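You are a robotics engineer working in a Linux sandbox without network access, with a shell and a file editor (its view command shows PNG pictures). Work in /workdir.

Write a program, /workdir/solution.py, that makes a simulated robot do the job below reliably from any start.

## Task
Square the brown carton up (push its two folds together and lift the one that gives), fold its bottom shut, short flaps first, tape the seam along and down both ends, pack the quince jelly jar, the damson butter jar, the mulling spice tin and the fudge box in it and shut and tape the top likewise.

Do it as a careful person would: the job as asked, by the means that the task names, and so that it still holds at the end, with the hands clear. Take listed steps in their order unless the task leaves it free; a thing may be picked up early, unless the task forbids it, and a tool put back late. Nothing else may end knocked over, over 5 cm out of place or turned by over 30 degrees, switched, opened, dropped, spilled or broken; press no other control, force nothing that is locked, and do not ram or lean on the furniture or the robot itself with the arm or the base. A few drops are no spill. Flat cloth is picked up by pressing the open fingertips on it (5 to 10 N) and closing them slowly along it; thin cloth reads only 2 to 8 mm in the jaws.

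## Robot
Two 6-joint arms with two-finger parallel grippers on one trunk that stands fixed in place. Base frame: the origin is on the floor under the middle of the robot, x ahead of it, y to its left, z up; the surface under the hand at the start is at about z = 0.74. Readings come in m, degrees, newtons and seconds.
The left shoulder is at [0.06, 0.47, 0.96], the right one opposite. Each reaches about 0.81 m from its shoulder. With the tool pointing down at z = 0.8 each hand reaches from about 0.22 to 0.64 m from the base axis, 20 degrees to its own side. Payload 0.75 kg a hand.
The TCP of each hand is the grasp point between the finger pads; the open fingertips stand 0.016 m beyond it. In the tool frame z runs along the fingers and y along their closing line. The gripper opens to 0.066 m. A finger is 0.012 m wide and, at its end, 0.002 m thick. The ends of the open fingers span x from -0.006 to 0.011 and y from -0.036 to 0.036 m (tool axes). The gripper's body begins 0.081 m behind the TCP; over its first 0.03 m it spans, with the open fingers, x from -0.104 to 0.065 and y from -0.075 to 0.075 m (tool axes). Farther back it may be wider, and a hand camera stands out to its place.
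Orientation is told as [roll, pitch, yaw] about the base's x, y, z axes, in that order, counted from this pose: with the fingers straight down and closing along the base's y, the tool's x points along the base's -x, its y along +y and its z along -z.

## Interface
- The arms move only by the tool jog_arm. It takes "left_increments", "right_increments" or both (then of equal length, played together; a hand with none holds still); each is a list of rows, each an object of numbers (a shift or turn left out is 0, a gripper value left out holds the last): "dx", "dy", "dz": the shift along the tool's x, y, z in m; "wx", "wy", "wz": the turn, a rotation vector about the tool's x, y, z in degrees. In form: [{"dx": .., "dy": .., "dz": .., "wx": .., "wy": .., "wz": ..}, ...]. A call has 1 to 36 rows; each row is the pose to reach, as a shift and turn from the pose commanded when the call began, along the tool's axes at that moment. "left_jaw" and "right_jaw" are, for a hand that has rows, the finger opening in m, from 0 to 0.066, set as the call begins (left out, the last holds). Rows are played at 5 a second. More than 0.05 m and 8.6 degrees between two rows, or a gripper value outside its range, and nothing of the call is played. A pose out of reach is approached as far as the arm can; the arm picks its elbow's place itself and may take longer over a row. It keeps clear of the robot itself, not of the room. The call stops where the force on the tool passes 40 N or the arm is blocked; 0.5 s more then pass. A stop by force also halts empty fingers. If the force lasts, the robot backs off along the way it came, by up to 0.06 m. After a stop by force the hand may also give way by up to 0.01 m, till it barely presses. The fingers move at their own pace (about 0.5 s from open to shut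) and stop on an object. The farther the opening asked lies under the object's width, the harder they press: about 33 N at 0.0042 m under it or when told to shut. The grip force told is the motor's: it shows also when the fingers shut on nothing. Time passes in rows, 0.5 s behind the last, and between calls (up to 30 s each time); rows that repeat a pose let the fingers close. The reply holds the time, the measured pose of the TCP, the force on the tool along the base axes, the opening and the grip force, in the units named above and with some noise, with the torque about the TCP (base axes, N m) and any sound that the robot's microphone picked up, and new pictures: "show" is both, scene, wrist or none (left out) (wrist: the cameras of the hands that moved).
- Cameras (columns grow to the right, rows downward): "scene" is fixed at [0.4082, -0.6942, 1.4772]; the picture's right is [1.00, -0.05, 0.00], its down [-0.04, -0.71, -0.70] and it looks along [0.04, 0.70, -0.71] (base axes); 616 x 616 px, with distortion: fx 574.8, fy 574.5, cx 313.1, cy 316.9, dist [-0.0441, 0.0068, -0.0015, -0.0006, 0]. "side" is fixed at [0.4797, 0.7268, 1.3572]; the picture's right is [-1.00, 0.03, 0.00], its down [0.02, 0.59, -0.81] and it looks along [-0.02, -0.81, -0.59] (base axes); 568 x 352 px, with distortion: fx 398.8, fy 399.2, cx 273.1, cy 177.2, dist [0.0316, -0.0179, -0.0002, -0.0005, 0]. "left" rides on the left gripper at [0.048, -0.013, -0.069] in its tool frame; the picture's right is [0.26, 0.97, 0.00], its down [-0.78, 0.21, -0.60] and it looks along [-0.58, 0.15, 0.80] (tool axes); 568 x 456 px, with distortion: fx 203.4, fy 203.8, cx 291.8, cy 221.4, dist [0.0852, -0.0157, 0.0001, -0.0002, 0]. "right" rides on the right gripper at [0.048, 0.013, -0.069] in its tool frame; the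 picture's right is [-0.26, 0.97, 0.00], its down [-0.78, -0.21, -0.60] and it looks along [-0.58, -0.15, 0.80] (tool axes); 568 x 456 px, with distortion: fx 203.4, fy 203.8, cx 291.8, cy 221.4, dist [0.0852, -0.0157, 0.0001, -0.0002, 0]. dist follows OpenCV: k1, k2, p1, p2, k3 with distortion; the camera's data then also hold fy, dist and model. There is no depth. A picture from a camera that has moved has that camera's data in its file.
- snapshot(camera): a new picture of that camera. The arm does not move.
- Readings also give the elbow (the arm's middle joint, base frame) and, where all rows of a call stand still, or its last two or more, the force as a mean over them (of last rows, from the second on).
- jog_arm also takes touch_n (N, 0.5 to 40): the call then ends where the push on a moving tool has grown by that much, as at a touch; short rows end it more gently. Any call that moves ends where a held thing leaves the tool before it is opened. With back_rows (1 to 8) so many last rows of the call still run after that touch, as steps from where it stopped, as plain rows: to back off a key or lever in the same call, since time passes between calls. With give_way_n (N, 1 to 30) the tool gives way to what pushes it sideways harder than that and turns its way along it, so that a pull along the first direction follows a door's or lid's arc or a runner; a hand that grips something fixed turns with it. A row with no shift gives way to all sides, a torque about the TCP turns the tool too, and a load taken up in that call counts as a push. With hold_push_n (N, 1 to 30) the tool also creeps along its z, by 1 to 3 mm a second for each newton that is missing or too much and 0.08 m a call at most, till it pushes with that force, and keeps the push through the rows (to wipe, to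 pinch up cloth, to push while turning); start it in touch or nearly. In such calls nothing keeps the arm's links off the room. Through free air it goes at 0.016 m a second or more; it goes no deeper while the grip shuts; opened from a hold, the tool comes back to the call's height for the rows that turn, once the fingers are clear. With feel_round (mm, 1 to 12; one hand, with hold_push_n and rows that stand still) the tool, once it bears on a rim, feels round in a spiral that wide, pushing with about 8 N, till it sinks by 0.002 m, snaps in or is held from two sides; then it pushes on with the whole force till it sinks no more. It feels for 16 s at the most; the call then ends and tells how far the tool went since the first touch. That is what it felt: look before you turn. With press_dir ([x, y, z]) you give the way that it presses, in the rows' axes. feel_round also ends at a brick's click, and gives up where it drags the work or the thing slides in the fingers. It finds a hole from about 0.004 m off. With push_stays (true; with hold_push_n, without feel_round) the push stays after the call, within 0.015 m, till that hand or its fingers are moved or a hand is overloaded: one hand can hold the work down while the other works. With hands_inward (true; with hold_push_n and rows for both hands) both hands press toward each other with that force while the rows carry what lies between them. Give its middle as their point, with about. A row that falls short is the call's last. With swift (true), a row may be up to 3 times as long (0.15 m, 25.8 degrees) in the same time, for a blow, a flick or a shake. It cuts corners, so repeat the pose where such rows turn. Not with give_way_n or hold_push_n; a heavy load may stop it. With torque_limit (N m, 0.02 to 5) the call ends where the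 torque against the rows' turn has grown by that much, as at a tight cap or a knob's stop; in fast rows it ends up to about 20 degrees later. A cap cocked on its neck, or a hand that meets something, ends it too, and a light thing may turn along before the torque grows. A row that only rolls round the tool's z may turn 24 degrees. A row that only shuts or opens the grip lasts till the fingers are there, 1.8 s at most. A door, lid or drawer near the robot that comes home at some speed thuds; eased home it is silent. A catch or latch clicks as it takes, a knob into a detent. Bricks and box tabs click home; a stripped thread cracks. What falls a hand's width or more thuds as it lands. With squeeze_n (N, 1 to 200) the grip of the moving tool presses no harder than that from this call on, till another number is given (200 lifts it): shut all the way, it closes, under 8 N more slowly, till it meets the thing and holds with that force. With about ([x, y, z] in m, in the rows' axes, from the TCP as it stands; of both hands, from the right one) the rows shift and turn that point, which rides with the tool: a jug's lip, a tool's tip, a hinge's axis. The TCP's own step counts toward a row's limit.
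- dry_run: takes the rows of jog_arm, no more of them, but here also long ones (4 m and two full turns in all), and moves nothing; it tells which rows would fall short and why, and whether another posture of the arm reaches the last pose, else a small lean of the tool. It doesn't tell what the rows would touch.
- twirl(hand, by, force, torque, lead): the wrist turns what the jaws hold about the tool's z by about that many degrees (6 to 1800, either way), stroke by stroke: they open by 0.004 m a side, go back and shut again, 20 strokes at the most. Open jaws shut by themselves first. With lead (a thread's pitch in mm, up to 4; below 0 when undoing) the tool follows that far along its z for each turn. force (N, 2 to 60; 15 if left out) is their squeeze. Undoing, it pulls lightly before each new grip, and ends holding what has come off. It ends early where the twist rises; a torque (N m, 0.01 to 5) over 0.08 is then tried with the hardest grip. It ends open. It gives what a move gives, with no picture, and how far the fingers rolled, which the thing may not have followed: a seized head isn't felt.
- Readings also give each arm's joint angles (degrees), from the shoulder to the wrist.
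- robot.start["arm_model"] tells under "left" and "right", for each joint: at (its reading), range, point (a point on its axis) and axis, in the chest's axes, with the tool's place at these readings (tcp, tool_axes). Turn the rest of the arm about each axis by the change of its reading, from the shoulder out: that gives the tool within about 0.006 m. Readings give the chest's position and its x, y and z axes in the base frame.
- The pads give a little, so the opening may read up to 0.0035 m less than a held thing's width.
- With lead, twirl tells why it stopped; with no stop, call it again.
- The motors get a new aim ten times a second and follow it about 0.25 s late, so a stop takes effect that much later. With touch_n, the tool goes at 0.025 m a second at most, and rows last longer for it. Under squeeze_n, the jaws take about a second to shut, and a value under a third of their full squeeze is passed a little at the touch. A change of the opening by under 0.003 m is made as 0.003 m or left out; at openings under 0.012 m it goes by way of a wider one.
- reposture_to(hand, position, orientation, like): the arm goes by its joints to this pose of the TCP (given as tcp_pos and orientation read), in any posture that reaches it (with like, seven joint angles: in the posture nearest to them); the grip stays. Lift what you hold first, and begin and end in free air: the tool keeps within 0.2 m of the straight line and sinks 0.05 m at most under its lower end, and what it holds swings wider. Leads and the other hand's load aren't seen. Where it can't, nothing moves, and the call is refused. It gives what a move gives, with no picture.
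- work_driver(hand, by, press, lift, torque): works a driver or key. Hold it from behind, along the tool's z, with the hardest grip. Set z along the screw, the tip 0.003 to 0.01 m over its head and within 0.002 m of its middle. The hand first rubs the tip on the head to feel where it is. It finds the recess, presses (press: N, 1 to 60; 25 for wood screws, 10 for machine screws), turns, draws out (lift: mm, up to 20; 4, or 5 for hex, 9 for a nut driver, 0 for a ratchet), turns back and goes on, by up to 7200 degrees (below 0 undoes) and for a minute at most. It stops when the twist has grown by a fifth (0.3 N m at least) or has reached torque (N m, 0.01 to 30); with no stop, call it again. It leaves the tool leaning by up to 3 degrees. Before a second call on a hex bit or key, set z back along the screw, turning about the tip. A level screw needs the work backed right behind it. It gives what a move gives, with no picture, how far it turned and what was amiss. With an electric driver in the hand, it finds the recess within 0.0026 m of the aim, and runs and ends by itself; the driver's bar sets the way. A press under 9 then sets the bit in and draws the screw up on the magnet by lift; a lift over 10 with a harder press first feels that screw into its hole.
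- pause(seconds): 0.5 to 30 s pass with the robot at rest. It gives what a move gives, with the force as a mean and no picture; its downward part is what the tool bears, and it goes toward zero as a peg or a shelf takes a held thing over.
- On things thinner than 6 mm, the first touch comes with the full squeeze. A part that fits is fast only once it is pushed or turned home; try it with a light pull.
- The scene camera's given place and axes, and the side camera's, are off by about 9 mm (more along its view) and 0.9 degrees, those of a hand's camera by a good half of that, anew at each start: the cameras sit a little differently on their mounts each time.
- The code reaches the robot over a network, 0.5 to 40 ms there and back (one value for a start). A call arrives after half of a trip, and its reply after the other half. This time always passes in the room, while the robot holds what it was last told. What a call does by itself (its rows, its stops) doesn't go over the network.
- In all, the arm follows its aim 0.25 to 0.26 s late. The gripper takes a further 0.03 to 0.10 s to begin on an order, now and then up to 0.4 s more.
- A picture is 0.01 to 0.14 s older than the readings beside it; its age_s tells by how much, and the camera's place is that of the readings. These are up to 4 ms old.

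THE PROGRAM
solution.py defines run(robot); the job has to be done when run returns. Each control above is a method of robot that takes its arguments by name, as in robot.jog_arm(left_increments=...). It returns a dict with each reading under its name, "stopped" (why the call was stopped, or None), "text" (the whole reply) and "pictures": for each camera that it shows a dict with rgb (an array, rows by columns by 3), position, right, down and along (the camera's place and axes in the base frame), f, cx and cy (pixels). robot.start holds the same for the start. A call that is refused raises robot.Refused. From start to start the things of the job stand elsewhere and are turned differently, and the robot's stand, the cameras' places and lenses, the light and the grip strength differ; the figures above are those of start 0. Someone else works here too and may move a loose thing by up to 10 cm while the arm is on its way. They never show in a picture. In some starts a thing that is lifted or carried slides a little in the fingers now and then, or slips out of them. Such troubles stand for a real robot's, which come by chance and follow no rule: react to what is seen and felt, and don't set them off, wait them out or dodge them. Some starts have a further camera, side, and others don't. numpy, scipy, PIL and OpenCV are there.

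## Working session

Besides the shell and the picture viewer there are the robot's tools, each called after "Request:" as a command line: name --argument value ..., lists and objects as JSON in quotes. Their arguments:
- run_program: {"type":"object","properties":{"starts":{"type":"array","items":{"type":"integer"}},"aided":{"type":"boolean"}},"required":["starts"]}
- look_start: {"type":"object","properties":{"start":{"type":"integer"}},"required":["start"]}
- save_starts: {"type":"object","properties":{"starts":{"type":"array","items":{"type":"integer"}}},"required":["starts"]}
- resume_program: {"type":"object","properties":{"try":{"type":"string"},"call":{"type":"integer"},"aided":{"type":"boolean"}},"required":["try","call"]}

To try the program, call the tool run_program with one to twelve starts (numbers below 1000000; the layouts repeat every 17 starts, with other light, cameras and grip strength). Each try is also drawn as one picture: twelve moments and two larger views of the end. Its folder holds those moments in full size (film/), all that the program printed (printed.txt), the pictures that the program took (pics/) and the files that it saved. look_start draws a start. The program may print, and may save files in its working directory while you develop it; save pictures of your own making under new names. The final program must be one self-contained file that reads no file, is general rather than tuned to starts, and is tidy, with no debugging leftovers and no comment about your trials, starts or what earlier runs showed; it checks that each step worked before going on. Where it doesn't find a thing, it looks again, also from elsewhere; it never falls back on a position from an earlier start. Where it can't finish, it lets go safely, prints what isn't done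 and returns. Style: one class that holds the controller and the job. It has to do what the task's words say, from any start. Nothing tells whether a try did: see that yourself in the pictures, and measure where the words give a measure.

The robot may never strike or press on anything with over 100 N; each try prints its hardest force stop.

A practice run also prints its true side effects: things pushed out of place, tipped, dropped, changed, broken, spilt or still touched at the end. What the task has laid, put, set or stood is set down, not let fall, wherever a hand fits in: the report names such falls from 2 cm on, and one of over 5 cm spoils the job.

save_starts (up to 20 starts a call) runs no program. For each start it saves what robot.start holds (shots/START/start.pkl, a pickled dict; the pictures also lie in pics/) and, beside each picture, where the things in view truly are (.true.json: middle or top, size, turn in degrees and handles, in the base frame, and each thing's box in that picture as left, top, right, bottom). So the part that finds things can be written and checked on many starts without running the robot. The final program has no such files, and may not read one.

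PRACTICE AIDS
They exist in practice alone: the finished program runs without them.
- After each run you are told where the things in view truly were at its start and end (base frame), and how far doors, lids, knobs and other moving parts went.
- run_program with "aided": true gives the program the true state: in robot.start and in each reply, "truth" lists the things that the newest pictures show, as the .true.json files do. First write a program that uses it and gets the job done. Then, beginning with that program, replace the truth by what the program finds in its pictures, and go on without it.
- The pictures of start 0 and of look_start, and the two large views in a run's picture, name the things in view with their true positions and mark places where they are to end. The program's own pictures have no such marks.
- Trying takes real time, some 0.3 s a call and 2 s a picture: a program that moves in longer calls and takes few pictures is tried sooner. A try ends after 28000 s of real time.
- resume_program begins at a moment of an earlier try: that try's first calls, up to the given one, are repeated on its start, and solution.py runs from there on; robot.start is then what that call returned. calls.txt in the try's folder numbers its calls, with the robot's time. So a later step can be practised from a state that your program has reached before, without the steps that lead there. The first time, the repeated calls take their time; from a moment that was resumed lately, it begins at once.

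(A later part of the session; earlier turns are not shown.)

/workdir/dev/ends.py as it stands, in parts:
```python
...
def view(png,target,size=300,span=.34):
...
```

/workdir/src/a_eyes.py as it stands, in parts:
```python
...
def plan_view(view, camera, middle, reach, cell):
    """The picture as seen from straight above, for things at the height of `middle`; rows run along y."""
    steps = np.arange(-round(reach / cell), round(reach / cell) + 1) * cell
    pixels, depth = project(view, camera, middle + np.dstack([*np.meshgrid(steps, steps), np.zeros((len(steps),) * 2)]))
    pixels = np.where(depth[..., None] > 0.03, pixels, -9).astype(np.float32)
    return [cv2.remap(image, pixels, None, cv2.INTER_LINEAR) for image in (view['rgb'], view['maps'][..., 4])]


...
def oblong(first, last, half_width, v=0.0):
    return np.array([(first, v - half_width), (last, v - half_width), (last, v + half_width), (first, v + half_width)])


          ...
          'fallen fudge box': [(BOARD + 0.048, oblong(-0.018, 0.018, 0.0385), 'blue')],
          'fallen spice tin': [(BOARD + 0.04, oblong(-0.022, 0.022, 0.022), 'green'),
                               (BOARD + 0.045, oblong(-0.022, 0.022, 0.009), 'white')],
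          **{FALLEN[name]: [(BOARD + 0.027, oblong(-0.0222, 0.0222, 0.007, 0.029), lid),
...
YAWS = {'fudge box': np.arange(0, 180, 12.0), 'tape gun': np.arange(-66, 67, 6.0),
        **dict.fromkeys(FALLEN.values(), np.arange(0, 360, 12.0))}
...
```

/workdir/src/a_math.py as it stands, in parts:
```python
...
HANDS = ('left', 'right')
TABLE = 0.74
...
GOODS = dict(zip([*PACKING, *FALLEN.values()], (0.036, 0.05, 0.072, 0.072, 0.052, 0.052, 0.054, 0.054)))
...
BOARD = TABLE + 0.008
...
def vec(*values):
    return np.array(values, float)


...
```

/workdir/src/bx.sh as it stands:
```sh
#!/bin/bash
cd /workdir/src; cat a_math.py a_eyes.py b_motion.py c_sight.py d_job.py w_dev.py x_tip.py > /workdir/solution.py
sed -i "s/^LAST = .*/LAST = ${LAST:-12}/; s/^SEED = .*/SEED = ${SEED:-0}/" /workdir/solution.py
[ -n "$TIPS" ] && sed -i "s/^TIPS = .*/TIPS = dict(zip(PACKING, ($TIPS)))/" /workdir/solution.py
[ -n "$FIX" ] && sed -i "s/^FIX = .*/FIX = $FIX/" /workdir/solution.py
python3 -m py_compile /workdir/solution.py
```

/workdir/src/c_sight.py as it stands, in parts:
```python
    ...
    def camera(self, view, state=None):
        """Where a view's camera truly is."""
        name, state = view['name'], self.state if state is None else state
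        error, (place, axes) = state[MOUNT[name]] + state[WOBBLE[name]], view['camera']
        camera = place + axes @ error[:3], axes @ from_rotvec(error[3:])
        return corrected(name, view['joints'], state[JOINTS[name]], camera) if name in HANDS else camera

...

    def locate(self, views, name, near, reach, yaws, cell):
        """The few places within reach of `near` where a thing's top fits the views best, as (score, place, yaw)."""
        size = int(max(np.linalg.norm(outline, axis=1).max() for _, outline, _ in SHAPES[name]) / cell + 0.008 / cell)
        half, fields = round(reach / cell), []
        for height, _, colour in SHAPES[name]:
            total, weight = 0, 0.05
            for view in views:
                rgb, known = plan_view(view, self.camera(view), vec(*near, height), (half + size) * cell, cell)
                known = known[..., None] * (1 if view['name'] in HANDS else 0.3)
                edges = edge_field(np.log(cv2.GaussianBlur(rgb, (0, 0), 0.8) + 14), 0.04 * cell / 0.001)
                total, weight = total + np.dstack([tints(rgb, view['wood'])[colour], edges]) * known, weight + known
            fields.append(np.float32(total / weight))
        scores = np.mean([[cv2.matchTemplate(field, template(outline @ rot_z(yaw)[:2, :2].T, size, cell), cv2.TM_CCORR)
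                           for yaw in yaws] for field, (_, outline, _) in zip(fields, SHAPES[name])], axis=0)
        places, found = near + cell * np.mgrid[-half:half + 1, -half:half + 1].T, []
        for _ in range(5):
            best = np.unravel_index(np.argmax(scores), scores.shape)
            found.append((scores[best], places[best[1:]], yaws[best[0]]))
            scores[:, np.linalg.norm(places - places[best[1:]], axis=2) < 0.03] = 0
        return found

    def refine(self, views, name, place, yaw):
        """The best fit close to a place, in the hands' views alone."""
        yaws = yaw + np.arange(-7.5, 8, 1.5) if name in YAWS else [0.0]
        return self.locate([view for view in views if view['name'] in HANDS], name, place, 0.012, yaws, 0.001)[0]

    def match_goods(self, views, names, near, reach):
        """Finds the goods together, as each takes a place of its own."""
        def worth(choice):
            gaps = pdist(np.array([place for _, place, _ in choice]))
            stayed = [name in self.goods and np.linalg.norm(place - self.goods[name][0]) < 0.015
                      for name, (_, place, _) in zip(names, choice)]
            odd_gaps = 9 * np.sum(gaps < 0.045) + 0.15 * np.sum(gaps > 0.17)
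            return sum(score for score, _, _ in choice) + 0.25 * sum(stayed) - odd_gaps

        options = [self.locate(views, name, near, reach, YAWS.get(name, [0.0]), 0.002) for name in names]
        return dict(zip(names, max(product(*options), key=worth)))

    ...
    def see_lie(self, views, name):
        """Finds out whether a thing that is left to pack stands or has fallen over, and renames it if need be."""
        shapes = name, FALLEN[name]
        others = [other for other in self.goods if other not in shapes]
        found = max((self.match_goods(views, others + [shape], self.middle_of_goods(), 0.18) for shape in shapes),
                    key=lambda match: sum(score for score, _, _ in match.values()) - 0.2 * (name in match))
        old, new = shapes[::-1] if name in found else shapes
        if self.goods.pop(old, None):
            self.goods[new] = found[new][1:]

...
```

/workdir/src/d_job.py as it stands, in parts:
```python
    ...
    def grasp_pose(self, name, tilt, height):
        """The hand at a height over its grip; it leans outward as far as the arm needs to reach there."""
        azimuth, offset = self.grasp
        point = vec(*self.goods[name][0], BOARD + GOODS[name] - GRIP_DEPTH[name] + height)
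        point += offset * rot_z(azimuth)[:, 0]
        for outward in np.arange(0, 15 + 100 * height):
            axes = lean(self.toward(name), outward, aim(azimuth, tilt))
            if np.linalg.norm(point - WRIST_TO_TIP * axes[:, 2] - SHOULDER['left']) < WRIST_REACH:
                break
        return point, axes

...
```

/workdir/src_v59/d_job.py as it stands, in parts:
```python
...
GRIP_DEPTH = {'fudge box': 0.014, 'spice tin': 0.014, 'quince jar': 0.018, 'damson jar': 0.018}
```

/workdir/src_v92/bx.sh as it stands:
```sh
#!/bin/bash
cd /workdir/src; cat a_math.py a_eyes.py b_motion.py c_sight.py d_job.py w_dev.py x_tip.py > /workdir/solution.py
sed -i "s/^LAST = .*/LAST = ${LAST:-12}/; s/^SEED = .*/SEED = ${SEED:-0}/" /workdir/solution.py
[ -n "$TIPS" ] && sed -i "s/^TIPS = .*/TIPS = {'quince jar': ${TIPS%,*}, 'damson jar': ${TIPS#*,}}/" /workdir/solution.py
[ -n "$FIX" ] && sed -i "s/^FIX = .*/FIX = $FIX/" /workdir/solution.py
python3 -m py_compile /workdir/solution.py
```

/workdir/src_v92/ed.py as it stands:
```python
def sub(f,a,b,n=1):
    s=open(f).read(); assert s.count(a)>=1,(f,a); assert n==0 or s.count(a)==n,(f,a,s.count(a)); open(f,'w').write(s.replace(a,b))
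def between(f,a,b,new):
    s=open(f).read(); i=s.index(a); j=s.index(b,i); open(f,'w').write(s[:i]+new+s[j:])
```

```bash
cd /workdir/src; sed -n '/def see_gun(/,/^$/p' c_sight.py; sed -n 66,86p d_job.py; grep -n "self.board" b_motion.py c_sight.py; python3 - <<'E'
from ed import *
sub('a_eyes.py',"""(BOARD + 0.04, oblong(-0.022, 0.022, 0.022), 'green'),
                               (BOARD + 0.045, oblong(-0.022, 0.022, 0.009), 'white')]""","""(BOARD + 0.047, oblong(-0.021, 0.021, 0.022), 'green'),
                               (BOARD + 0.05, oblong(-0.02, 0.02, 0.01), 'white')]""")
sub('c_sight.py',"def locate(self, views, name, near, reach, yaws, cell):","def locate(self, views, name, near, reach, yaws, cell, drop=0.0):")
sub('c_sight.py',"                rgb, known = plan_view(view, self.camera(view), vec(*near, height), (half + size) * cell, cell)","                rgb, known = plan_view(view, self.camera(view), vec(*near, height - drop), (half + size) * cell, cell)")
between('c_sight.py',"    def refine(self","    def match_goods","""    def drop_at(self, place):
        \"\"\"How much lower than on the board a good stands, if it has come down on the table beside it.\"\"\"
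        return (BOARD - TABLE) * (np.linalg.norm(place - self.board) > 0.115)

    def refine(self, views, name, place, yaw):
        \"\"\"The best fit close to a place, in the hands' views alone.\"\"\"
        yaws = yaw + np.arange(-7.5, 8, 1.5) if name in YAWS else [0.0]
        drop = self.drop_at(place) if name in GOODS else 0.0
        return self.locate([view for view in views if view['name'] in HANDS], name, place, 0.012, yaws, 0.001, drop)[0]

""")
sub('c_sight.py',"""        others = [other for other in self.goods if other not in shapes]
""","""        others, lead = [other for other in self.goods if other not in shapes], 0.12 if 'box' in name else -0.2
""")
sub('c_sight.py',"match.values()) - 0.2 * (name in match))","match.values()) + lead * (name in match))")
sub('d_job.py',"""        point = vec(*self.goods[name][0], BOARD + GOODS[name] - GRIP_DEPTH[name] + height)
""","""        place = self.goods[name][0]
        point = vec(*place, BOARD - self.drop_at(place) + GOODS[name] - GRIP_DEPTH[name] + height)
""")
E
```

```text
    def see_gun(self, near, reach):
        views = self.shoot('right', 'scene')
        _, place, yaw = self.locate(views, 'tape gun', near, reach, YAWS['tape gun'], 0.003)[0]
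        score, place, yaw = self.refine(views, 'tape gun', place, yaw)
        if score > 0.7:
            self.gun = vec(*place, GUN_MIDDLE_HEIGHT), yaw
        return score > 0.7

    def survey(self):
        first = [self.view_of(name, self.robot.start['pictures'][name]) for name in self.cameras]
        self.move(left=(vec(0.34, 0.14, 1.04), aim(0, 14)), right=(vec(0.34, -0.4, 1.04), aim(0, 14)), swing=True)
        for hand in HANDS:
            self.repose(hand, self.goal[hand])
        second = self.shoot(*CAMERAS)
        for hand in HANDS:
            self.calibrate_mount([view for view in first + second if view['name'] == hand])
        self.centre = vec(0.42, -0.14)
        if not (self.see_carton(0.015, 4, 0.5, first, search=True)
                and self.see_carton(0.004, 1, 0.5, second, still=True)):
            self.find_carton(shift=0.02, shear=0.5)
        self.move(left=(self.flat(-0.06, 0.32, 1.02), aim(0, 18)), right=(self.flat(-0.02, -0.38, 1.02), aim(0, 20)))
        self.look_twice(lambda: self.see_goods([view for view in first + second if view['name'] != 'right']), 'goods')
        self.look_twice(lambda: self.see_gun(self.flat(0.05, -0.39, 0)[:2], 0.2), 'tape gun')
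        self.board, ahead = self.middle_of_goods(), self.centre[0]
        self.bottom_place = vec(max(0.36, ahead - 0.085), -0.108), -22
        self.turning_x = max(0.335, ahead - 0.1)
        self.top_place = vec(max(0.385, ahead - 0.08), -0.13), -31

    def room_to_goods(self):
```

```bash
cd /workdir/src; grep -n "bottom_place\|turning_x" b_motion.py c_sight.py | head -3; FIX=False SEED=2 TIPS=2,2,1,1 LAST=12 bash bx.sh
```

```text
(no output)
```

Request:
run_program --starts '[415,416,417,418,419,420,421,422,423,424]' --aided true

```text
start 415: the program ran to its end; ended at 637 s after 556 calls; force stops 0; side effects: mulling tin on the floor; picture: runs/096_start415/film.png
truly, at the start (base frame, m): brown carton middle [0.47, -0.09, 0.742], turned -90.0 degrees; quince jelly jar middle [0.573, 0.348, 0.784], turned -101.0 degrees; brown carton inside top [0.425, -0.09, 0.818], turned -90.0 degrees; damson butter jar middle [0.547, 0.262, 0.784], turned -101.0 degrees; mulling spice tin middle [0.477, 0.377, 0.773], turned -115.0 degrees; fudge box middle [0.452, 0.29, 0.766], turned -104.0 degrees; brown carton left bottom flap middle [0.385, -0.055, 0.748], turned to 0.0 degrees (shut 90.0, open 0.0); brown carton front bottom flap middle [0.381, -0.09, 0.742], turned to 0.0 degrees (shut 90.0, open 0.0); brown carton left wall middle [0.47, -0.055, 0.748], turned to 2.0 degrees (shut 90.0, open 0.0); preserves board middle [0.512, 0.319, 0.744], turned -107.0 degrees; brown carton back bottom flap middle [0.381, -0.24, 0.751], turned to 0.0 degrees (shut 90.0, open 0.0); brown carton back wall middle [0.47, -0.24, 0.751], turned to 178.0 degrees (shut 90.0, open 0.0); brown carton left top flap middle [0.555, -0.055, 0.748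], turned to 0.0 degrees (shut 90.0, open 0.0); brown carton right bottom flap middle [0.385, -0.275, 0.744], turned to -0.0 degrees (shut 90.0, open 0.0); brown carton front top flap middle [0.559, -0.09, 0.742], turned to 0.0 degrees (shut 90.0, open 0.0); brown carton right wall middle [0.47, -0.275, 0.744], turned to 2.0 degrees (shut 90.0, open 0.0)
truly, at the end (base frame, m): brown carton middle [0.375, -0.117, 0.792], turned 179.0 degrees; quince jelly jar middle [0.573, 0.348, 0.784], turned -101.0 degrees; damson butter jar middle [0.547, 0.262, 0.784], turned -101.0 degrees; fudge box middle [0.435, -0.055, 0.767], turned 177.0 degrees; brown carton front top flap middle [0.375, -0.151, 0.863], turned to -57.4 degrees (shut 90.0, open 0.0); brown carton left top flap middle [0.487, -0.043, 0.879], turned to 0.0 degrees (shut 90.0, open 0.0); brown carton right top flap middle [0.263, -0.041, 0.879], turned to -0.0 degrees (shut 90.0, open 0.0); preserves board middle [0.512, 0.319, 0.744], turned -107.0 degrees; brown carton front bottom flap middle [0.376, -0.077, 0.742], turned to 88.3 degrees (shut 90.0, open 0.0); brown carton left wall middle [0.487, -0.041, 0.795], turned to 89.2 degrees (shut 90.0, open 0.0); brown carton right wall middle [0.263, -0.039, 0.795], turned to 89.2 degrees (shut 90.0, open 0.0); brown carton back top flap middle [0.375, 0.066, 0.87], turned to -54.6 degrees (shut 90.0, open 0.0); brown carton left bottom flap middle [0.449, -0.04, 0.748], turned to 89.9 degrees (shut 90.0, open 0.0); brown carton right bottom flap middle [0.301, -0.038, 0.748], turned to 89.9 degrees (shut 90.0, open 0.0); brown carton back wall middle [0.375, 0.037, 0.797], turned to 90.8 degrees (shut 90.0, open 0.0); brown carton back bottom flap middle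 [0.375, 0.0, 0.745], turned to 90.2 degrees (shut 90.0, open 0.0)
truly, parts that move: brown carton left bottom flap turns from 90 (shut) to 0 (open) degrees: 0 at the start, 0 to 106.8 on the way, 89.9 at the end; brown carton front bottom flap turns from 90 (shut) to 0 (open) degrees: 0 at the start, -4.6 to 90.3 on the way, 88.3 at the end; brown carton left wall turns from 90 (shut) to 0 (open) degrees: 2 at the start, 2 to 135 on the way, 89.2 at the end; brown carton back bottom flap turns from 90 (shut) to 0 (open) degrees: 0 at the start, -1.5 to 90.3 on the way, 90.2 at the end; brown carton back wall turns from 90 (shut) to 0 (open) degrees: 178 at the start, 45 to 178 on the way, 90.8 at the end; brown carton left top flap turns from 90 (shut) to 0 (open) degrees: 0 at the start, 0 to 0 on the way, 0 at the end; brown carton right bottom flap turns from 90 (shut) to 0 (open) degrees: -0 at the start, -0 to 106.6 on the way, 89.9 at the end; brown carton front top flap turns from 90 (shut) to 0 (open) degrees: 0 at the start, -114.8 to 6.3 on the way, -57.4 at the end
Trying again, as the fudge box is no longer under the hand
Trying again, as the fudge box is no longer under the hand
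Trying again, as the fudge box is no longer under the hand
Trying again, as the fudge box is no longer under the hand
Trying again, as the fallen spice tin is not to be seen
Trying again, as the fallen spice tin is not to be seen
Trying again, as the fallen spice tin is not to be seen
Trying again, as the fallen spice tin is not to be seen

start 416: the program ran to its end; ended at 875 s after 722 calls; force stops 1, the hardest at 40 N; side effects: none; picture: runs/096_start416/film.png
truly, at the start (base frame, m): brown carton middle [0.42, -0.14, 0.742], turned -90.0 degrees; quince jelly jar middle [0.514, 0.244, 0.784], turned -85.0 degrees; brown carton inside top [0.375, -0.14, 0.818], turned -90.0 degrees; damson butter jar middle [0.512, 0.154, 0.784], turned -85.0 degrees; mulling spice tin middle [0.414, 0.246, 0.773], turned -99.0 degrees; fudge box middle [0.412, 0.156, 0.766], turned -88.0 degrees; preserves board middle [0.463, 0.2, 0.744], turned -91.0 degrees; brown carton left bottom flap middle [0.335, -0.105, 0.748], turned to 0.0 degrees (shut 90.0, open 0.0); brown carton front bottom flap middle [0.331, -0.14, 0.742], turned to 0.0 degrees (shut 90.0, open 0.0); brown carton left wall middle [0.42, -0.105, 0.748], turned to 2.0 degrees (shut 90.0, open 0.0); brown carton back bottom flap middle [0.331, -0.29, 0.751], turned to 0.0 degrees (shut 90.0, open 0.0); brown carton back wall middle [0.42, -0.29, 0.751], turned to 178.0 degrees (shut 90.0, open 0.0); brown carton right bottom flap middle [0.335, -0.325, 0.744], turned to -0.0 degrees (shut 90.0, open 0.0); brown carton right wall middle [0.42, -0.325, 0.744], turned to 2.0 degrees (shut 90.0, open 0.0); brown carton left top flap middle [0.505, -0.105, 0.748], turned to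 0.0 degrees (shut 90.0, open 0.0); brown carton front top flap middle [0.509, -0.14, 0.742], turned to 0.0 degrees (shut 90.0, open 0.0)
truly, at the end (base frame, m): brown carton middle [0.351, -0.124, 0.797], turned -180.0 degrees; quince jelly jar middle [0.343, -0.018, 0.781], turned -51.0 degrees; damson butter jar middle [0.288, -0.047, 0.785], turned 174.0 degrees; mulling spice tin middle [0.347, -0.077, 0.771], turned -1.0 degrees; fudge box middle [0.417, -0.064, 0.768], turned -1.0 degrees; brown carton back top flap middle [0.35, 0.064, 0.863], turned to -56.1 degrees (shut 90.0, open 0.0); brown carton front top flap middle [0.351, -0.153, 0.87], turned to -56.3 degrees (shut 90.0, open 0.0); brown carton left top flap middle [0.462, -0.044, 0.879], turned to -0.0 degrees (shut 90.0, open 0.0); brown carton back wall middle [0.35, 0.03, 0.792], turned to 90.2 degrees (shut 90.0, open 0.0); brown carton right top flap middle [0.239, -0.045, 0.879], turned to -0.0 degrees (shut 90.0, open 0.0); brown carton left wall middle [0.462, -0.047, 0.795], turned to 89.8 degrees (shut 90.0, open 0.0); brown carton right wall middle [0.239, -0.047, 0.795], turned to 89.8 degrees (shut 90.0, open 0.0); brown carton back bottom flap middle [0.35, -0.01, 0.743], turned to 90.1 degrees (shut 90.0, open 0.0); brown carton front bottom flap middle [0.351, -0.087, 0.744], turned to 88.3 degrees (shut 90.0, open 0.0); preserves board middle [0.463, 0.2, 0.744], turned -91.0 degrees; brown carton left bottom flap middle [0.424, -0.048, 0.748], turned to 89.8 degrees (shut 90.0, open 0.0)
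truly, parts that move: brown carton left bottom flap turns from 90 (shut) to 0 (open) degrees: 0 at the start, 0 to 104.3 on the way, 89.8 at the end; brown carton front bottom flap turns from 90 (shut) to 0 (open) degrees: 0 at the start, -5.7 to 90.3 on the way, 88.3 at the end; brown carton left wall turns from 90 (shut) to 0 (open) degrees: 2 at the start, 2 to 135 on the way, 89.8 at the end; brown carton back bottom flap turns from 90 (shut) to 0 (open) degrees: 0 at the start, -1.3 to 90.3 on the way, 90.1 at the end; brown carton back wall turns from 90 (shut) to 0 (open) degrees: 178 at the start, 45 to 178 on the way, 90.2 at the end; brown carton right bottom flap turns from 90 (shut) to 0 (open) degrees: -0 at the start, -0 to 108.8 on the way, 89.8 at the end; brown carton right wall turns from 90 (shut) to 0 (open) degrees: 2 at the start, 2 to 135 on the way, 89.8 at the end; brown carton left top flap turns from 90 (shut) to 0 (open) degrees: 0 at the start, 0 to 0 on the way, -0 at the end
Trying again, as the left arm was blocked

start 417: the program ran to its end; ended at 239 s after 239 calls; force stops 0; side effects: none; picture: runs/096_start417/film.png
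truly, at the start (base frame, m): brown carton middle [0.37, -0.19, 0.742], turned -90.0 degrees; quince jelly jar middle [0.327, 0.146, 0.784], turned 99.0 degrees; brown carton inside top [0.325, -0.19, 0.818], turned -90.0 degrees; damson butter jar middle [0.322, 0.236, 0.784], turned 99.0 degrees; mulling spice tin middle [0.427, 0.152, 0.773], turned 85.0 degrees; fudge box middle [0.422, 0.242, 0.766], turned 96.0 degrees; preserves board middle [0.375, 0.194, 0.744], turned 93.0 degrees; brown carton left wall middle [0.37, -0.155, 0.748], turned to 2.0 degrees (shut 90.0, open 0.0); brown carton left top flap middle [0.455, -0.155, 0.748], turned to 0.0 degrees (shut 90.0, open 0.0); brown carton front top flap middle [0.459, -0.19, 0.742], turned to 0.0 degrees (shut 90.0, open 0.0); brown carton left bottom flap middle [0.285, -0.155, 0.748], turned to 0.0 degrees (shut 90.0, open 0.0); brown carton front bottom flap middle [0.281, -0.19, 0.742], turned to 0.0 degrees (shut 90.0, open 0.0); brown carton back wall middle [0.37, -0.34, 0.751], turned to 178.0 degrees (shut 90.0, open 0.0); brown carton back top flap middle [0.459, -0.34, 0.751], turned to 0.0 degrees (shut 90.0, open 0.0); brown carton back bottom flap middle [0.281, -0.34, 0.751], turned to 0.0 degrees (shut 90.0, open 0.0); brown carton right wall middle [0.37, -0.375, 0.744], turned to 2.0 degrees (shut 90.0, open 0.0)
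truly, at the end (base frame, m): brown carton middle [0.354, -0.198, 0.866], turned -21.0 degrees; quince jelly jar middle [0.327, 0.146, 0.784], turned 99.0 degrees; brown carton inside top [0.382, -0.126, 0.911], turned -21.0 degrees; damson butter jar middle [0.322, 0.236, 0.784], turned 99.0 degrees; mulling spice tin middle [0.427, 0.152, 0.773], turned 85.0 degrees; fudge box middle [0.422, 0.242, 0.766], turned 96.0 degrees; brown carton front bottom flap middle [0.365, -0.17, 0.941], turned to 52.1 degrees (shut 90.0, open 0.0); brown carton back bottom flap middle [0.399, -0.083, 0.94], turned to 52.3 degrees (shut 90.0, open 0.0); brown carton left bottom flap middle [0.313, -0.099, 0.915], turned to 87.2 degrees (shut 90.0, open 0.0); brown carton right bottom flap middle [0.45, -0.153, 0.915], turned to 87.2 degrees (shut 90.0, open 0.0); brown carton left wall middle [0.278, -0.085, 0.866], turned to 89.8 degrees (shut 90.0, open 0.0); brown carton back wall middle [0.41, -0.055, 0.866], turned to 90.2 degrees (shut 90.0, open 0.0); brown carton right wall middle [0.486, -0.167, 0.866], turned to 89.8 degrees (shut 90.0, open 0.0); red tape gun middle [0.35, -0.665, 0.789], turned 25.0 degrees; brown carton front top flap middle [0.354, -0.197, 0.778], turned to 1.9 degrees (shut 90.0, open 0.0); brown carton back top flap middle [0.41, -0.055, 0.778], turned to 0.8 degrees (shut 90.0, open 0.0)
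truly, parts that move: brown carton left wall turns from 90 (shut) to 0 (open) degrees: 2 at the start, 2 to 135 on the way, 89.8 at the end; brown carton left top flap turns from 90 (shut) to 0 (open) degrees: 0 at the start, 0 to 0 on the way, 0 at the end; brown carton front top flap turns from 90 (shut) to 0 (open) degrees: 0 at the start, 0 to 4.6 on the way, 1.9 at the end; brown carton left bottom flap turns from 90 (shut) to 0 (open) degrees: 0 at the start, 0 to 105.9 on the way, 87.2 at the end; brown carton front bottom flap turns from 90 (shut) to 0 (open) degrees: 0 at the start, -5.5 to 90.3 on the way, 52.1 at the end; brown carton back wall turns from 90 (shut) to 0 (open) degrees: 178 at the start, 45 to 178 on the way, 90.2 at the end; brown carton back top flap turns from 90 (shut) to 0 (open) degrees: 0 at the start, -1.3 to 2.3 on the way, 0.8 at the end; brown carton back bottom flap turns from 90 (shut) to 0 (open) degrees: 0 at the start, -1.4 to 90.3 on the way, 52.3 at the end
Trying again, as the tape gun slipped out of the fingers
Trying again, as the tape gun is not to be seen
Trying again, as the tape gun is not to be seen
Trying again, as the tape gun is not to be seen
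Trying again, as the tape gun is not to be seen
Trying again, as the tape gun is not to be seen
Trying again, as the tape gun is not to be seen
Trying again, as the tape gun is not to be seen
Trying again, as the tape gun is not to be seen

start 418: the program ran to its end; ended at 674 s after 569 calls; force stops 0; side effects: none; picture: runs/096_start418/film.png
truly, at the start (base frame, m): brown carton middle [0.37, -0.24, 0.742], turned -90.0 degrees; quince jelly jar middle [0.421, 0.183, 0.784], turned -115.0 degrees; brown carton inside top [0.325, -0.24, 0.818], turned -90.0 degrees; damson butter jar middle [0.375, 0.106, 0.784], turned -115.0 degrees; mulling spice tin middle [0.335, 0.234, 0.773], turned -129.0 degrees; fudge box middle [0.289, 0.157, 0.766], turned -118.0 degrees; brown carton left wall middle [0.37, -0.205, 0.748], turned to 2.0 degrees (shut 90.0, open 0.0); preserves board middle [0.355, 0.17, 0.744], turned -121.0 degrees; brown carton left bottom flap middle [0.285, -0.205, 0.748], turned to 0.0 degrees (shut 90.0, open 0.0); brown carton left top flap middle [0.455, -0.205, 0.748], turned to 0.0 degrees (shut 90.0, open 0.0); brown carton front bottom flap middle [0.281, -0.24, 0.742], turned to 0.0 degrees (shut 90.0, open 0.0); brown carton front top flap middle [0.459, -0.24, 0.742], turned to 0.0 degrees (shut 90.0, open 0.0); brown carton back wall middle [0.37, -0.39, 0.751], turned to 178.0 degrees (shut 90.0, open 0.0); brown carton back bottom flap middle [0.281, -0.39, 0.751], turned to 0.0 degrees (shut 90.0, open 0.0); brown carton back top flap middle [0.459, -0.39, 0.751], turned to 0.0 degrees (shut 90.0, open 0.0); brown carton right wall middle [0.37, -0.425, 0.744], turned to 2.0 degrees (shut 90.0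, open 0.0)
truly, at the end (base frame, m): brown carton middle [0.346, -0.251, 0.792], turned -180.0 degrees; quince jelly jar middle [0.421, 0.183, 0.784], turned -115.0 degrees; damson butter jar middle [0.375, 0.106, 0.784], turned -115.0 degrees; mulling spice tin middle [0.215, 0.06, 0.766], turned -35.0 degrees; fudge box middle [0.408, -0.194, 0.765], turned -177.0 degrees; brown carton front top flap middle [0.346, -0.282, 0.866], turned to -53.6 degrees (shut 90.0, open 0.0); brown carton right top flap middle [0.232, -0.176, 0.877], turned to -0.0 degrees (shut 90.0, open 0.0); brown carton left top flap middle [0.456, -0.174, 0.877], turned to 0.0 degrees (shut 90.0, open 0.0); brown carton back top flap middle [0.342, -0.067, 0.866], turned to -53.6 degrees (shut 90.0, open 0.0); brown carton front bottom flap middle [0.346, -0.213, 0.742], turned to 90.2 degrees (shut 90.0, open 0.0); brown carton right wall middle [0.232, -0.175, 0.792], turned to 88.8 degrees (shut 90.0, open 0.0); brown carton left wall middle [0.456, -0.174, 0.792], turned to 88.8 degrees (shut 90.0, open 0.0); brown carton right bottom flap middle [0.27, -0.174, 0.746], turned to 89.9 degrees (shut 90.0, open 0.0); brown carton left bottom flap middle [0.418, -0.175, 0.746], turned to 89.9 degrees (shut 90.0, open 0.0); brown carton back wall middle [0.342, -0.098, 0.792], turned to 91.2 degrees (shut 90.0, open 0.0); brown carton back bottom flap middle [0.342, -0.136, 0.742], turned to 90.2 degrees (shut 90.0, open 0.0)
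truly, parts that move: brown carton left wall turns from 90 (shut) to 0 (open) degrees: 2 at the start, 2 to 135 on the way, 88.8 at the end; brown carton left bottom flap turns from 90 (shut) to 0 (open) degrees: 0 at the start, 0 to 104.3 on the way, 89.9 at the end; brown carton left top flap turns from 90 (shut) to 0 (open) degrees: 0 at the start, 0 to 0 on the way, 0 at the end; brown carton front bottom flap turns from 90 (shut) to 0 (open) degrees: 0 at the start, -6 to 90.3 on the way, 90.2 at the end; brown carton front top flap turns from 90 (shut) to 0 (open) degrees: 0 at the start, -107.7 to 5.6 on the way, -53.6 at the end; brown carton back wall turns from 90 (shut) to 0 (open) degrees: 178 at the start, 45 to 178 on the way, 91.2 at the end; brown carton back bottom flap turns from 90 (shut) to 0 (open) degrees: 0 at the start, -1.6 to 90.3 on the way, 90.2 at the end; brown carton back top flap turns from 90 (shut) to 0 (open) degrees: 0 at the start, -108 to 2 on the way, -53.6 at the end
Trying again, as the fingers do not get round the fallen spice tin
Trying again, as the fingers do not get round the fallen spice tin
Trying again, as the fallen spice tin is not in the jaws
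Trying again, as the fallen spice tin is not in the jaws

start 419: the program ran to its end; ended at 564 s after 462 calls; force stops 0; side effects: fudge box was dropped, not set down; fudge box was let fall 7 cm into its place; picture: runs/096_start419/film.png
truly, at the start (base frame, m): brown carton middle [0.42, -0.04, 0.742], turned -90.0 degrees; quince jelly jar middle [0.421, 0.304, 0.784], turned 176.0 degrees; brown carton inside top [0.375, -0.04, 0.818], turned -90.0 degrees; damson butter jar middle [0.333, 0.32, 0.784], turned 176.0 degrees; mulling spice tin middle [0.439, 0.402, 0.773], turned 162.0 degrees; fudge box middle [0.351, 0.418, 0.766], turned 173.0 degrees; brown carton left bottom flap middle [0.335, -0.005, 0.748], turned to 0.0 degrees (shut 90.0, open 0.0); brown carton left wall middle [0.42, -0.005, 0.748], turned to 2.0 degrees (shut 90.0, open 0.0); brown carton front bottom flap middle [0.331, -0.04, 0.742], turned to 0.0 degrees (shut 90.0, open 0.0); brown carton left top flap middle [0.505, -0.005, 0.748], turned to 0.0 degrees (shut 90.0, open 0.0); preserves board middle [0.386, 0.361, 0.744], turned 170.0 degrees; brown carton front top flap middle [0.509, -0.04, 0.742], turned to 0.0 degrees (shut 90.0, open 0.0); brown carton back bottom flap middle [0.331, -0.19, 0.751], turned to 0.0 degrees (shut 90.0, open 0.0); brown carton back wall middle [0.42, -0.19, 0.751], turned to 178.0 degrees (shut 90.0, open 0.0); brown carton right bottom flap middle [0.335, -0.225, 0.744], turned to -0.0 degrees (shut 90.0, open 0.0); brown carton right wall middle [0.42, -0.225, 0.744], turned to 2.0 degrees (shut 90.0, open 0.0)
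truly, at the end (base frame, m): brown carton middle [0.345, -0.129, 0.792], turned -179.0 degrees; quince jelly jar middle [0.419, 0.305, 0.784], turned 176.0 degrees; damson butter jar middle [0.333, 0.32, 0.784], turned 176.0 degrees; mulling spice tin middle [0.439, 0.402, 0.773], turned 162.0 degrees; fudge box middle [0.497, 0.264, 0.758], turned -103.0 degrees; brown carton front top flap middle [0.345, -0.161, 0.864], turned to -55.9 degrees (shut 90.0, open 0.0); preserves board middle [0.386, 0.361, 0.744], turned 170.0 degrees; brown carton left top flap middle [0.455, -0.051, 0.877], turned to -0.0 degrees (shut 90.0, open 0.0); brown carton right top flap middle [0.231, -0.053, 0.877], turned to -0.0 degrees (shut 90.0, open 0.0); brown carton back top flap middle [0.341, 0.056, 0.865], turned to -55.4 degrees (shut 90.0, open 0.0); red tape gun middle [0.456, -0.383, 0.769], turned -6.0 degrees; brown carton front bottom flap middle [0.344, -0.091, 0.742], turned to 90.1 degrees (shut 90.0, open 0.0); brown carton left wall middle [0.455, -0.051, 0.792], turned to 89.3 degrees (shut 90.0, open 0.0); brown carton right wall middle [0.231, -0.053, 0.792], turned to 89.3 degrees (shut 90.0, open 0.0); brown carton left bottom flap middle [0.417, -0.052, 0.746], turned to 89.9 degrees (shut 90.0, open 0.0); brown carton right bottom flap middle [0.269, -0.053, 0.746], turned to 89.9 degrees (shut 90.0, open 0.0)
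truly, parts that move: brown carton left bottom flap turns from 90 (shut) to 0 (open) degrees: 0 at the start, 0 to 106.1 on the way, 89.9 at the end; brown carton left wall turns from 90 (shut) to 0 (open) degrees: 2 at the start, 2 to 135 on the way, 89.3 at the end; brown carton front bottom flap turns from 90 (shut) to 0 (open) degrees: 0 at the start, -6.6 to 90.3 on the way, 90.1 at the end; brown carton left top flap turns from 90 (shut) to 0 (open) degrees: 0 at the start, 0 to 0 on the way, -0 at the end; brown carton front top flap turns from 90 (shut) to 0 (open) degrees: 0 at the start, -111.8 to 6.3 on the way, -55.9 at the end; brown carton back bottom flap turns from 90 (shut) to 0 (open) degrees: 0 at the start, -1.5 to 90.3 on the way, 90.2 at the end; brown carton back wall turns from 90 (shut) to 0 (open) degrees: 178 at the start, 45 to 178 on the way, 90.7 at the end; brown carton right bottom flap turns from 90 (shut) to 0 (open) degrees: -0 at the start, -0 to 108.5 on the way, 89.9 at the end
Trying again, as the fudge box is not in the jaws
Trying again, as the fudge box is not in the jaws
Trying again, as the fudge box is not in the jaws
Trying again, as the fudge box is not in the jaws

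start 420: the program ran to its end; ended at 952 s after 841 calls; force stops 1, the hardest at 40 N; side effects: none; picture: runs/096_start420/film.png
truly, at the start (base frame, m): brown carton middle [0.37, -0.19, 0.742], turned -90.0 degrees; quince jelly jar middle [0.354, 0.142, 0.784], turned 107.0 degrees; brown carton inside top [0.325, -0.19, 0.818], turned -90.0 degrees; damson butter jar middle [0.336, 0.23, 0.784], turned 107.0 degrees; mulling spice tin middle [0.452, 0.161, 0.773], turned 93.0 degrees; fudge box middle [0.434, 0.25, 0.766], turned 104.0 degrees; brown carton left bottom flap middle [0.285, -0.155, 0.748], turned to 0.0 degrees (shut 90.0, open 0.0); brown carton left wall middle [0.37, -0.155, 0.748], turned to 2.0 degrees (shut 90.0, open 0.0); brown carton front bottom flap middle [0.281, -0.19, 0.742], turned to 0.0 degrees (shut 90.0, open 0.0); brown carton left top flap middle [0.455, -0.155, 0.748], turned to 0.0 degrees (shut 90.0, open 0.0); brown carton front top flap middle [0.459, -0.19, 0.742], turned to 0.0 degrees (shut 90.0, open 0.0); brown carton back bottom flap middle [0.281, -0.34, 0.751], turned to 0.0 degrees (shut 90.0, open 0.0); brown carton back wall middle [0.37, -0.34, 0.751], turned to 178.0 degrees (shut 90.0, open 0.0); preserves board middle [0.394, 0.196, 0.744], turned 101.0 degrees; brown carton back top flap middle [0.459, -0.34, 0.751], turned to 0.0 degrees (shut 90.0, open 0.0); brown carton right bottom flap middle [0.285, -0.375, 0.744], turned to -0.0 degrees (shut 90.0, open 0.0)
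truly, at the end (base frame, m): brown carton middle [0.349, -0.124, 0.793], turned -180.0 degrees; quince jelly jar middle [0.344, -0.016, 0.78], turned -90.0 degrees; damson butter jar middle [0.281, -0.047, 0.783], turned -83.0 degrees; mulling spice tin middle [0.346, -0.084, 0.769], turned 54.0 degrees; fudge box middle [0.41, -0.056, 0.765], turned 1.0 degrees; brown carton back top flap middle [0.348, 0.061, 0.865], turned to -55.6 degrees (shut 90.0, open 0.0); brown carton front top flap middle [0.349, -0.155, 0.865], turned to -55.6 degrees (shut 90.0, open 0.0); brown carton back wall middle [0.348, 0.03, 0.792], turned to 90.5 degrees (shut 90.0, open 0.0); brown carton left top flap middle [0.46, -0.047, 0.877], turned to 0.0 degrees (shut 90.0, open 0.0); brown carton right top flap middle [0.236, -0.047, 0.877], turned to -0.0 degrees (shut 90.0, open 0.0); brown carton left wall middle [0.46, -0.047, 0.792], turned to 89.5 degrees (shut 90.0, open 0.0); brown carton right wall middle [0.236, -0.047, 0.792], turned to 89.5 degrees (shut 90.0, open 0.0); preserves board middle [0.394, 0.195, 0.744], turned 101.0 degrees; brown carton back bottom flap middle [0.348, -0.009, 0.742], turned to 90.1 degrees (shut 90.0, open 0.0); brown carton front bottom flap middle [0.349, -0.086, 0.742], turned to 89.9 degrees (shut 90.0, open 0.0); brown carton right bottom flap middle [0.275, -0.047, 0.746], turned to 89.8 degrees (shut 90.0, open 0.0)
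truly, parts that move: brown carton left bottom flap turns from 90 (shut) to 0 (open) degrees: 0 at the start, 0 to 106.9 on the way, 89.8 at the end; brown carton left wall turns from 90 (shut) to 0 (open) degrees: 2 at the start, 2 to 135 on the way, 89.5 at the end; brown carton front bottom flap turns from 90 (shut) to 0 (open) degrees: 0 at the start, -4.9 to 90.3 on the way, 89.9 at the end; brown carton left top flap turns from 90 (shut) to 0 (open) degrees: 0 at the start, 0 to 0 on the way, 0 at the end; brown carton front top flap turns from 90 (shut) to 0 (open) degrees: 0 at the start, -112 to 5.3 on the way, -55.6 at the end; brown carton back bottom flap turns from 90 (shut) to 0 (open) degrees: 0 at the start, -1.5 to 90.3 on the way, 90.1 at the end; brown carton back wall turns from 90 (shut) to 0 (open) degrees: 178 at the start, 45 to 178 on the way, 90.5 at the end; brown carton back top flap turns from 90 (shut) to 0 (open) degrees: 0 at the start, -112.2 to 2.5 on the way, -55.6 at the end
Trying again, as the spice tin slipped out of the fingers
Trying again, as the left arm was blocked
Trying again, as the damson jar slipped out of the fingers

start 421: the program ran to its end; ended at 841 s after 688 calls; force stops 0; side effects: none; picture: runs/096_start421/film.png
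truly, at the start (base frame, m): brown carton middle [0.37, -0.24, 0.742], turned -90.0 degrees; quince jelly jar middle [0.508, 0.187, 0.784], turned -89.0 degrees; brown carton inside top [0.325, -0.24, 0.818], turned -90.0 degrees; damson butter jar middle [0.5, 0.097, 0.784], turned -89.0 degrees; mulling spice tin middle [0.409, 0.196, 0.773], turned -103.0 degrees; fudge box middle [0.401, 0.106, 0.766], turned -92.0 degrees; brown carton left wall middle [0.37, -0.205, 0.748], turned to 2.0 degrees (shut 90.0, open 0.0); brown carton left bottom flap middle [0.285, -0.205, 0.748], turned to 0.0 degrees (shut 90.0, open 0.0); brown carton left top flap middle [0.455, -0.205, 0.748], turned to 0.0 degrees (shut 90.0, open 0.0); preserves board middle [0.454, 0.147, 0.744], turned -95.0 degrees; brown carton front bottom flap middle [0.281, -0.24, 0.742], turned to 0.0 degrees (shut 90.0, open 0.0); brown carton front top flap middle [0.459, -0.24, 0.742], turned to 0.0 degrees (shut 90.0, open 0.0); brown carton back wall middle [0.37, -0.39, 0.751], turned to 178.0 degrees (shut 90.0, open 0.0); carton leaflet middle [0.636, -0.181, 0.873], turned -89.0 degrees; brown carton back bottom flap middle [0.281, -0.39, 0.751], turned to 0.0 degrees (shut 90.0, open 0.0); brown carton back top flap middle [0.459, -0.39, 0.751], turned to 0.0 degrees (shut 90.0, open 0.0)
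truly, at the end (base frame, m): brown carton middle [0.321, -0.141, 0.792], turned -180.0 degrees; quince jelly jar middle [0.316, -0.029, 0.78], turned -57.0 degrees; brown carton inside top [0.32, -0.064, 0.748], turned -180.0 degrees; damson butter jar middle [0.256, -0.061, 0.783], turned 100.0 degrees; mulling spice tin middle [0.315, -0.098, 0.77], turned 3.0 degrees; fudge box middle [0.386, -0.081, 0.765], turned 3.0 degrees; brown carton front top flap middle [0.321, -0.173, 0.865], turned to -55.6 degrees (shut 90.0, open 0.0); brown carton back top flap middle [0.319, 0.044, 0.865], turned to -54.9 degrees (shut 90.0, open 0.0); brown carton left top flap middle [0.432, -0.064, 0.877], turned to 0.6 degrees (shut 90.0, open 0.0); brown carton back wall middle [0.32, 0.013, 0.792], turned to 90.3 degrees (shut 90.0, open 0.0); brown carton right top flap middle [0.208, -0.065, 0.877], turned to -0.0 degrees (shut 90.0, open 0.0); brown carton left wall middle [0.432, -0.064, 0.792], turned to 89.7 degrees (shut 90.0, open 0.0); brown carton front bottom flap middle [0.321, -0.103, 0.742], turned to 90.1 degrees (shut 90.0, open 0.0); brown carton right wall middle [0.208, -0.065, 0.792], turned to 89.7 degrees (shut 90.0, open 0.0); brown carton back bottom flap middle [0.32, -0.026, 0.742], turned to 90.1 degrees (shut 90.0, open 0.0); preserves board middle [0.454, 0.146, 0.744], turned -95.0 degrees
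truly, parts that move: brown carton left wall turns from 90 (shut) to 0 (open) degrees: 2 at the start, 2 to 135 on the way, 89.7 at the end; brown carton left bottom flap turns from 90 (shut) to 0 (open) degrees: 0 at the start, 0 to 104.1 on the way, 89.8 at the end; brown carton left top flap turns from 90 (shut) to 0 (open) degrees: 0 at the start, 0 to 0.6 on the way, 0.6 at the end; brown carton front bottom flap turns from 90 (shut) to 0 (open) degrees: 0 at the start, -6.3 to 90.3 on the way, 90.1 at the end; brown carton front top flap turns from 90 (shut) to 0 (open) degrees: 0 at the start, -111.7 to 4.4 on the way, -55.6 at the end; brown carton back wall turns from 90 (shut) to 0 (open) degrees: 178 at the start, 45 to 178 on the way, 90.3 at the end; brown carton back bottom flap turns from 90 (shut) to 0 (open) degrees: 0 at the start, -1.3 to 90.3 on the way, 90.1 at the end; brown carton back top flap turns from 90 (shut) to 0 (open) degrees: 0 at the start, -110.8 to 2 on the way, -54.9 at the end
Trying again, as the fallen damson jar is not in the jaws

start 422: the program ran to its end; ended at 799 s after 689 calls; force stops 0; side effects: none; picture: runs/096_start422/film.png
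truly, at the start (base frame, m): quince jelly jar middle [0.399, 0.205, 0.784], turned 94.0 degrees; brown carton inside top [0.425, -0.14, 0.818], turned -90.0 degrees; damson butter jar middle [0.402, 0.295, 0.784], turned 94.0 degrees; mulling spice tin middle [0.499, 0.202, 0.773], turned 80.0 degrees; fudge box middle [0.502, 0.292, 0.766], turned 91.0 degrees; brown carton left bottom flap middle [0.385, -0.105, 0.748], turned to 0.0 degrees (shut 90.0, open 0.0); brown carton front bottom flap middle [0.381, -0.14, 0.742], turned to 0.0 degrees (shut 90.0, open 0.0); brown carton left wall middle [0.47, -0.105, 0.748], turned to 2.0 degrees (shut 90.0, open 0.0); brown carton back bottom flap middle [0.381, -0.29, 0.751], turned to 0.0 degrees (shut 90.0, open 0.0); brown carton left top flap middle [0.555, -0.105, 0.748], turned to 0.0 degrees (shut 90.0, open 0.0); brown carton back wall middle [0.47, -0.29, 0.751], turned to 178.0 degrees (shut 90.0, open 0.0); brown carton front top flap middle [0.559, -0.14, 0.742], turned to 0.0 degrees (shut 90.0, open 0.0); brown carton right bottom flap middle [0.385, -0.325, 0.744], turned to -0.0 degrees (shut 90.0, open 0.0); brown carton right wall middle [0.47, -0.325, 0.744], turned to 2.0 degrees (shut 90.0, open 0.0); preserves board middle [0.45, 0.249, 0.744], turned 88.0 degrees; brown carton back top flap middle [0.559, -0.29, 0.751], turned to 0.0 degrees (shut 90.0, open 0.0)
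truly, at the end (base frame, m): brown carton middle [0.375, -0.111, 0.797], turned 179.0 degrees; quince jelly jar middle [0.371, -0.004, 0.781], turned -111.0 degrees; brown carton inside top [0.376, -0.036, 0.75], turned 179.0 degrees; damson butter jar middle [0.31, -0.033, 0.786], turned 172.0 degrees; mulling spice tin middle [0.368, -0.062, 0.771], turned 0.0 degrees; fudge box middle [0.444, -0.05, 0.768], turned -4.0 degrees; brown carton front top flap middle [0.375, -0.141, 0.87], turned to -57.2 degrees (shut 90.0, open 0.0); brown carton back top flap middle [0.375, 0.076, 0.865], turned to -53.3 degrees (shut 90.0, open 0.0); brown carton left top flap middle [0.487, -0.033, 0.88], turned to 0.0 degrees (shut 90.0, open 0.0); brown carton right top flap middle [0.263, -0.03, 0.88], turned to -0.0 degrees (shut 90.0, open 0.0); brown carton back wall middle [0.375, 0.043, 0.792], turned to 91.1 degrees (shut 90.0, open 0.0); brown carton left wall middle [0.487, -0.036, 0.795], turned to 88.9 degrees (shut 90.0, open 0.0); brown carton right wall middle [0.263, -0.032, 0.795], turned to 88.9 degrees (shut 90.0, open 0.0); brown carton back bottom flap middle [0.374, 0.003, 0.743], turned to 90.2 degrees (shut 90.0, open 0.0); brown carton front bottom flap middle [0.376, -0.074, 0.744], turned to 88.2 degrees (shut 90.0, open 0.0); brown carton left bottom flap middle [0.449, -0.037, 0.748], turned to 89.9 degrees (shut 90.0, open 0.0)
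truly, parts that move: brown carton left bottom flap turns from 90 (shut) to 0 (open) degrees: 0 at the start, 0 to 105.7 on the way, 89.9 at the end; brown carton front bottom flap turns from 90 (shut) to 0 (open) degrees: 0 at the start, -5.8 to 90.3 on the way, 88.2 at the end; brown carton left wall turns from 90 (shut) to 0 (open) degrees: 2 at the start, 2 to 135 on the way, 88.9 at the end; brown carton back bottom flap turns from 90 (shut) to 0 (open) degrees: 0 at the start, -1.5 to 90.3 on the way, 90.2 at the end; brown carton left top flap turns from 90 (shut) to 0 (open) degrees: 0 at the start, 0 to 0 on the way, 0 at the end; brown carton back wall turns from 90 (shut) to 0 (open) degrees: 178 at the start, 45 to 178 on the way, 91.1 at the end; brown carton front top flap turns from 90 (shut) to 0 (open) degrees: 0 at the start, -114.9 to 6.6 on the way, -57.2 at the end; brown carton right bottom flap turns from 90 (shut) to 0 (open) degrees: -0 at the start, -0 to 106.6 on the way, 89.9 at the end
Trying again, as the fallen damson jar is no longer under the hand
Trying again, as the fallen quince jar slipped out of the fingers

start 423: the program ran to its end; ended at 588 s after 485 calls; force stops 0; side effects: mulling tin was dropped, not set down; mulling spice tin was let fall 6 cm into its place; picture: runs/096_start423/film.png
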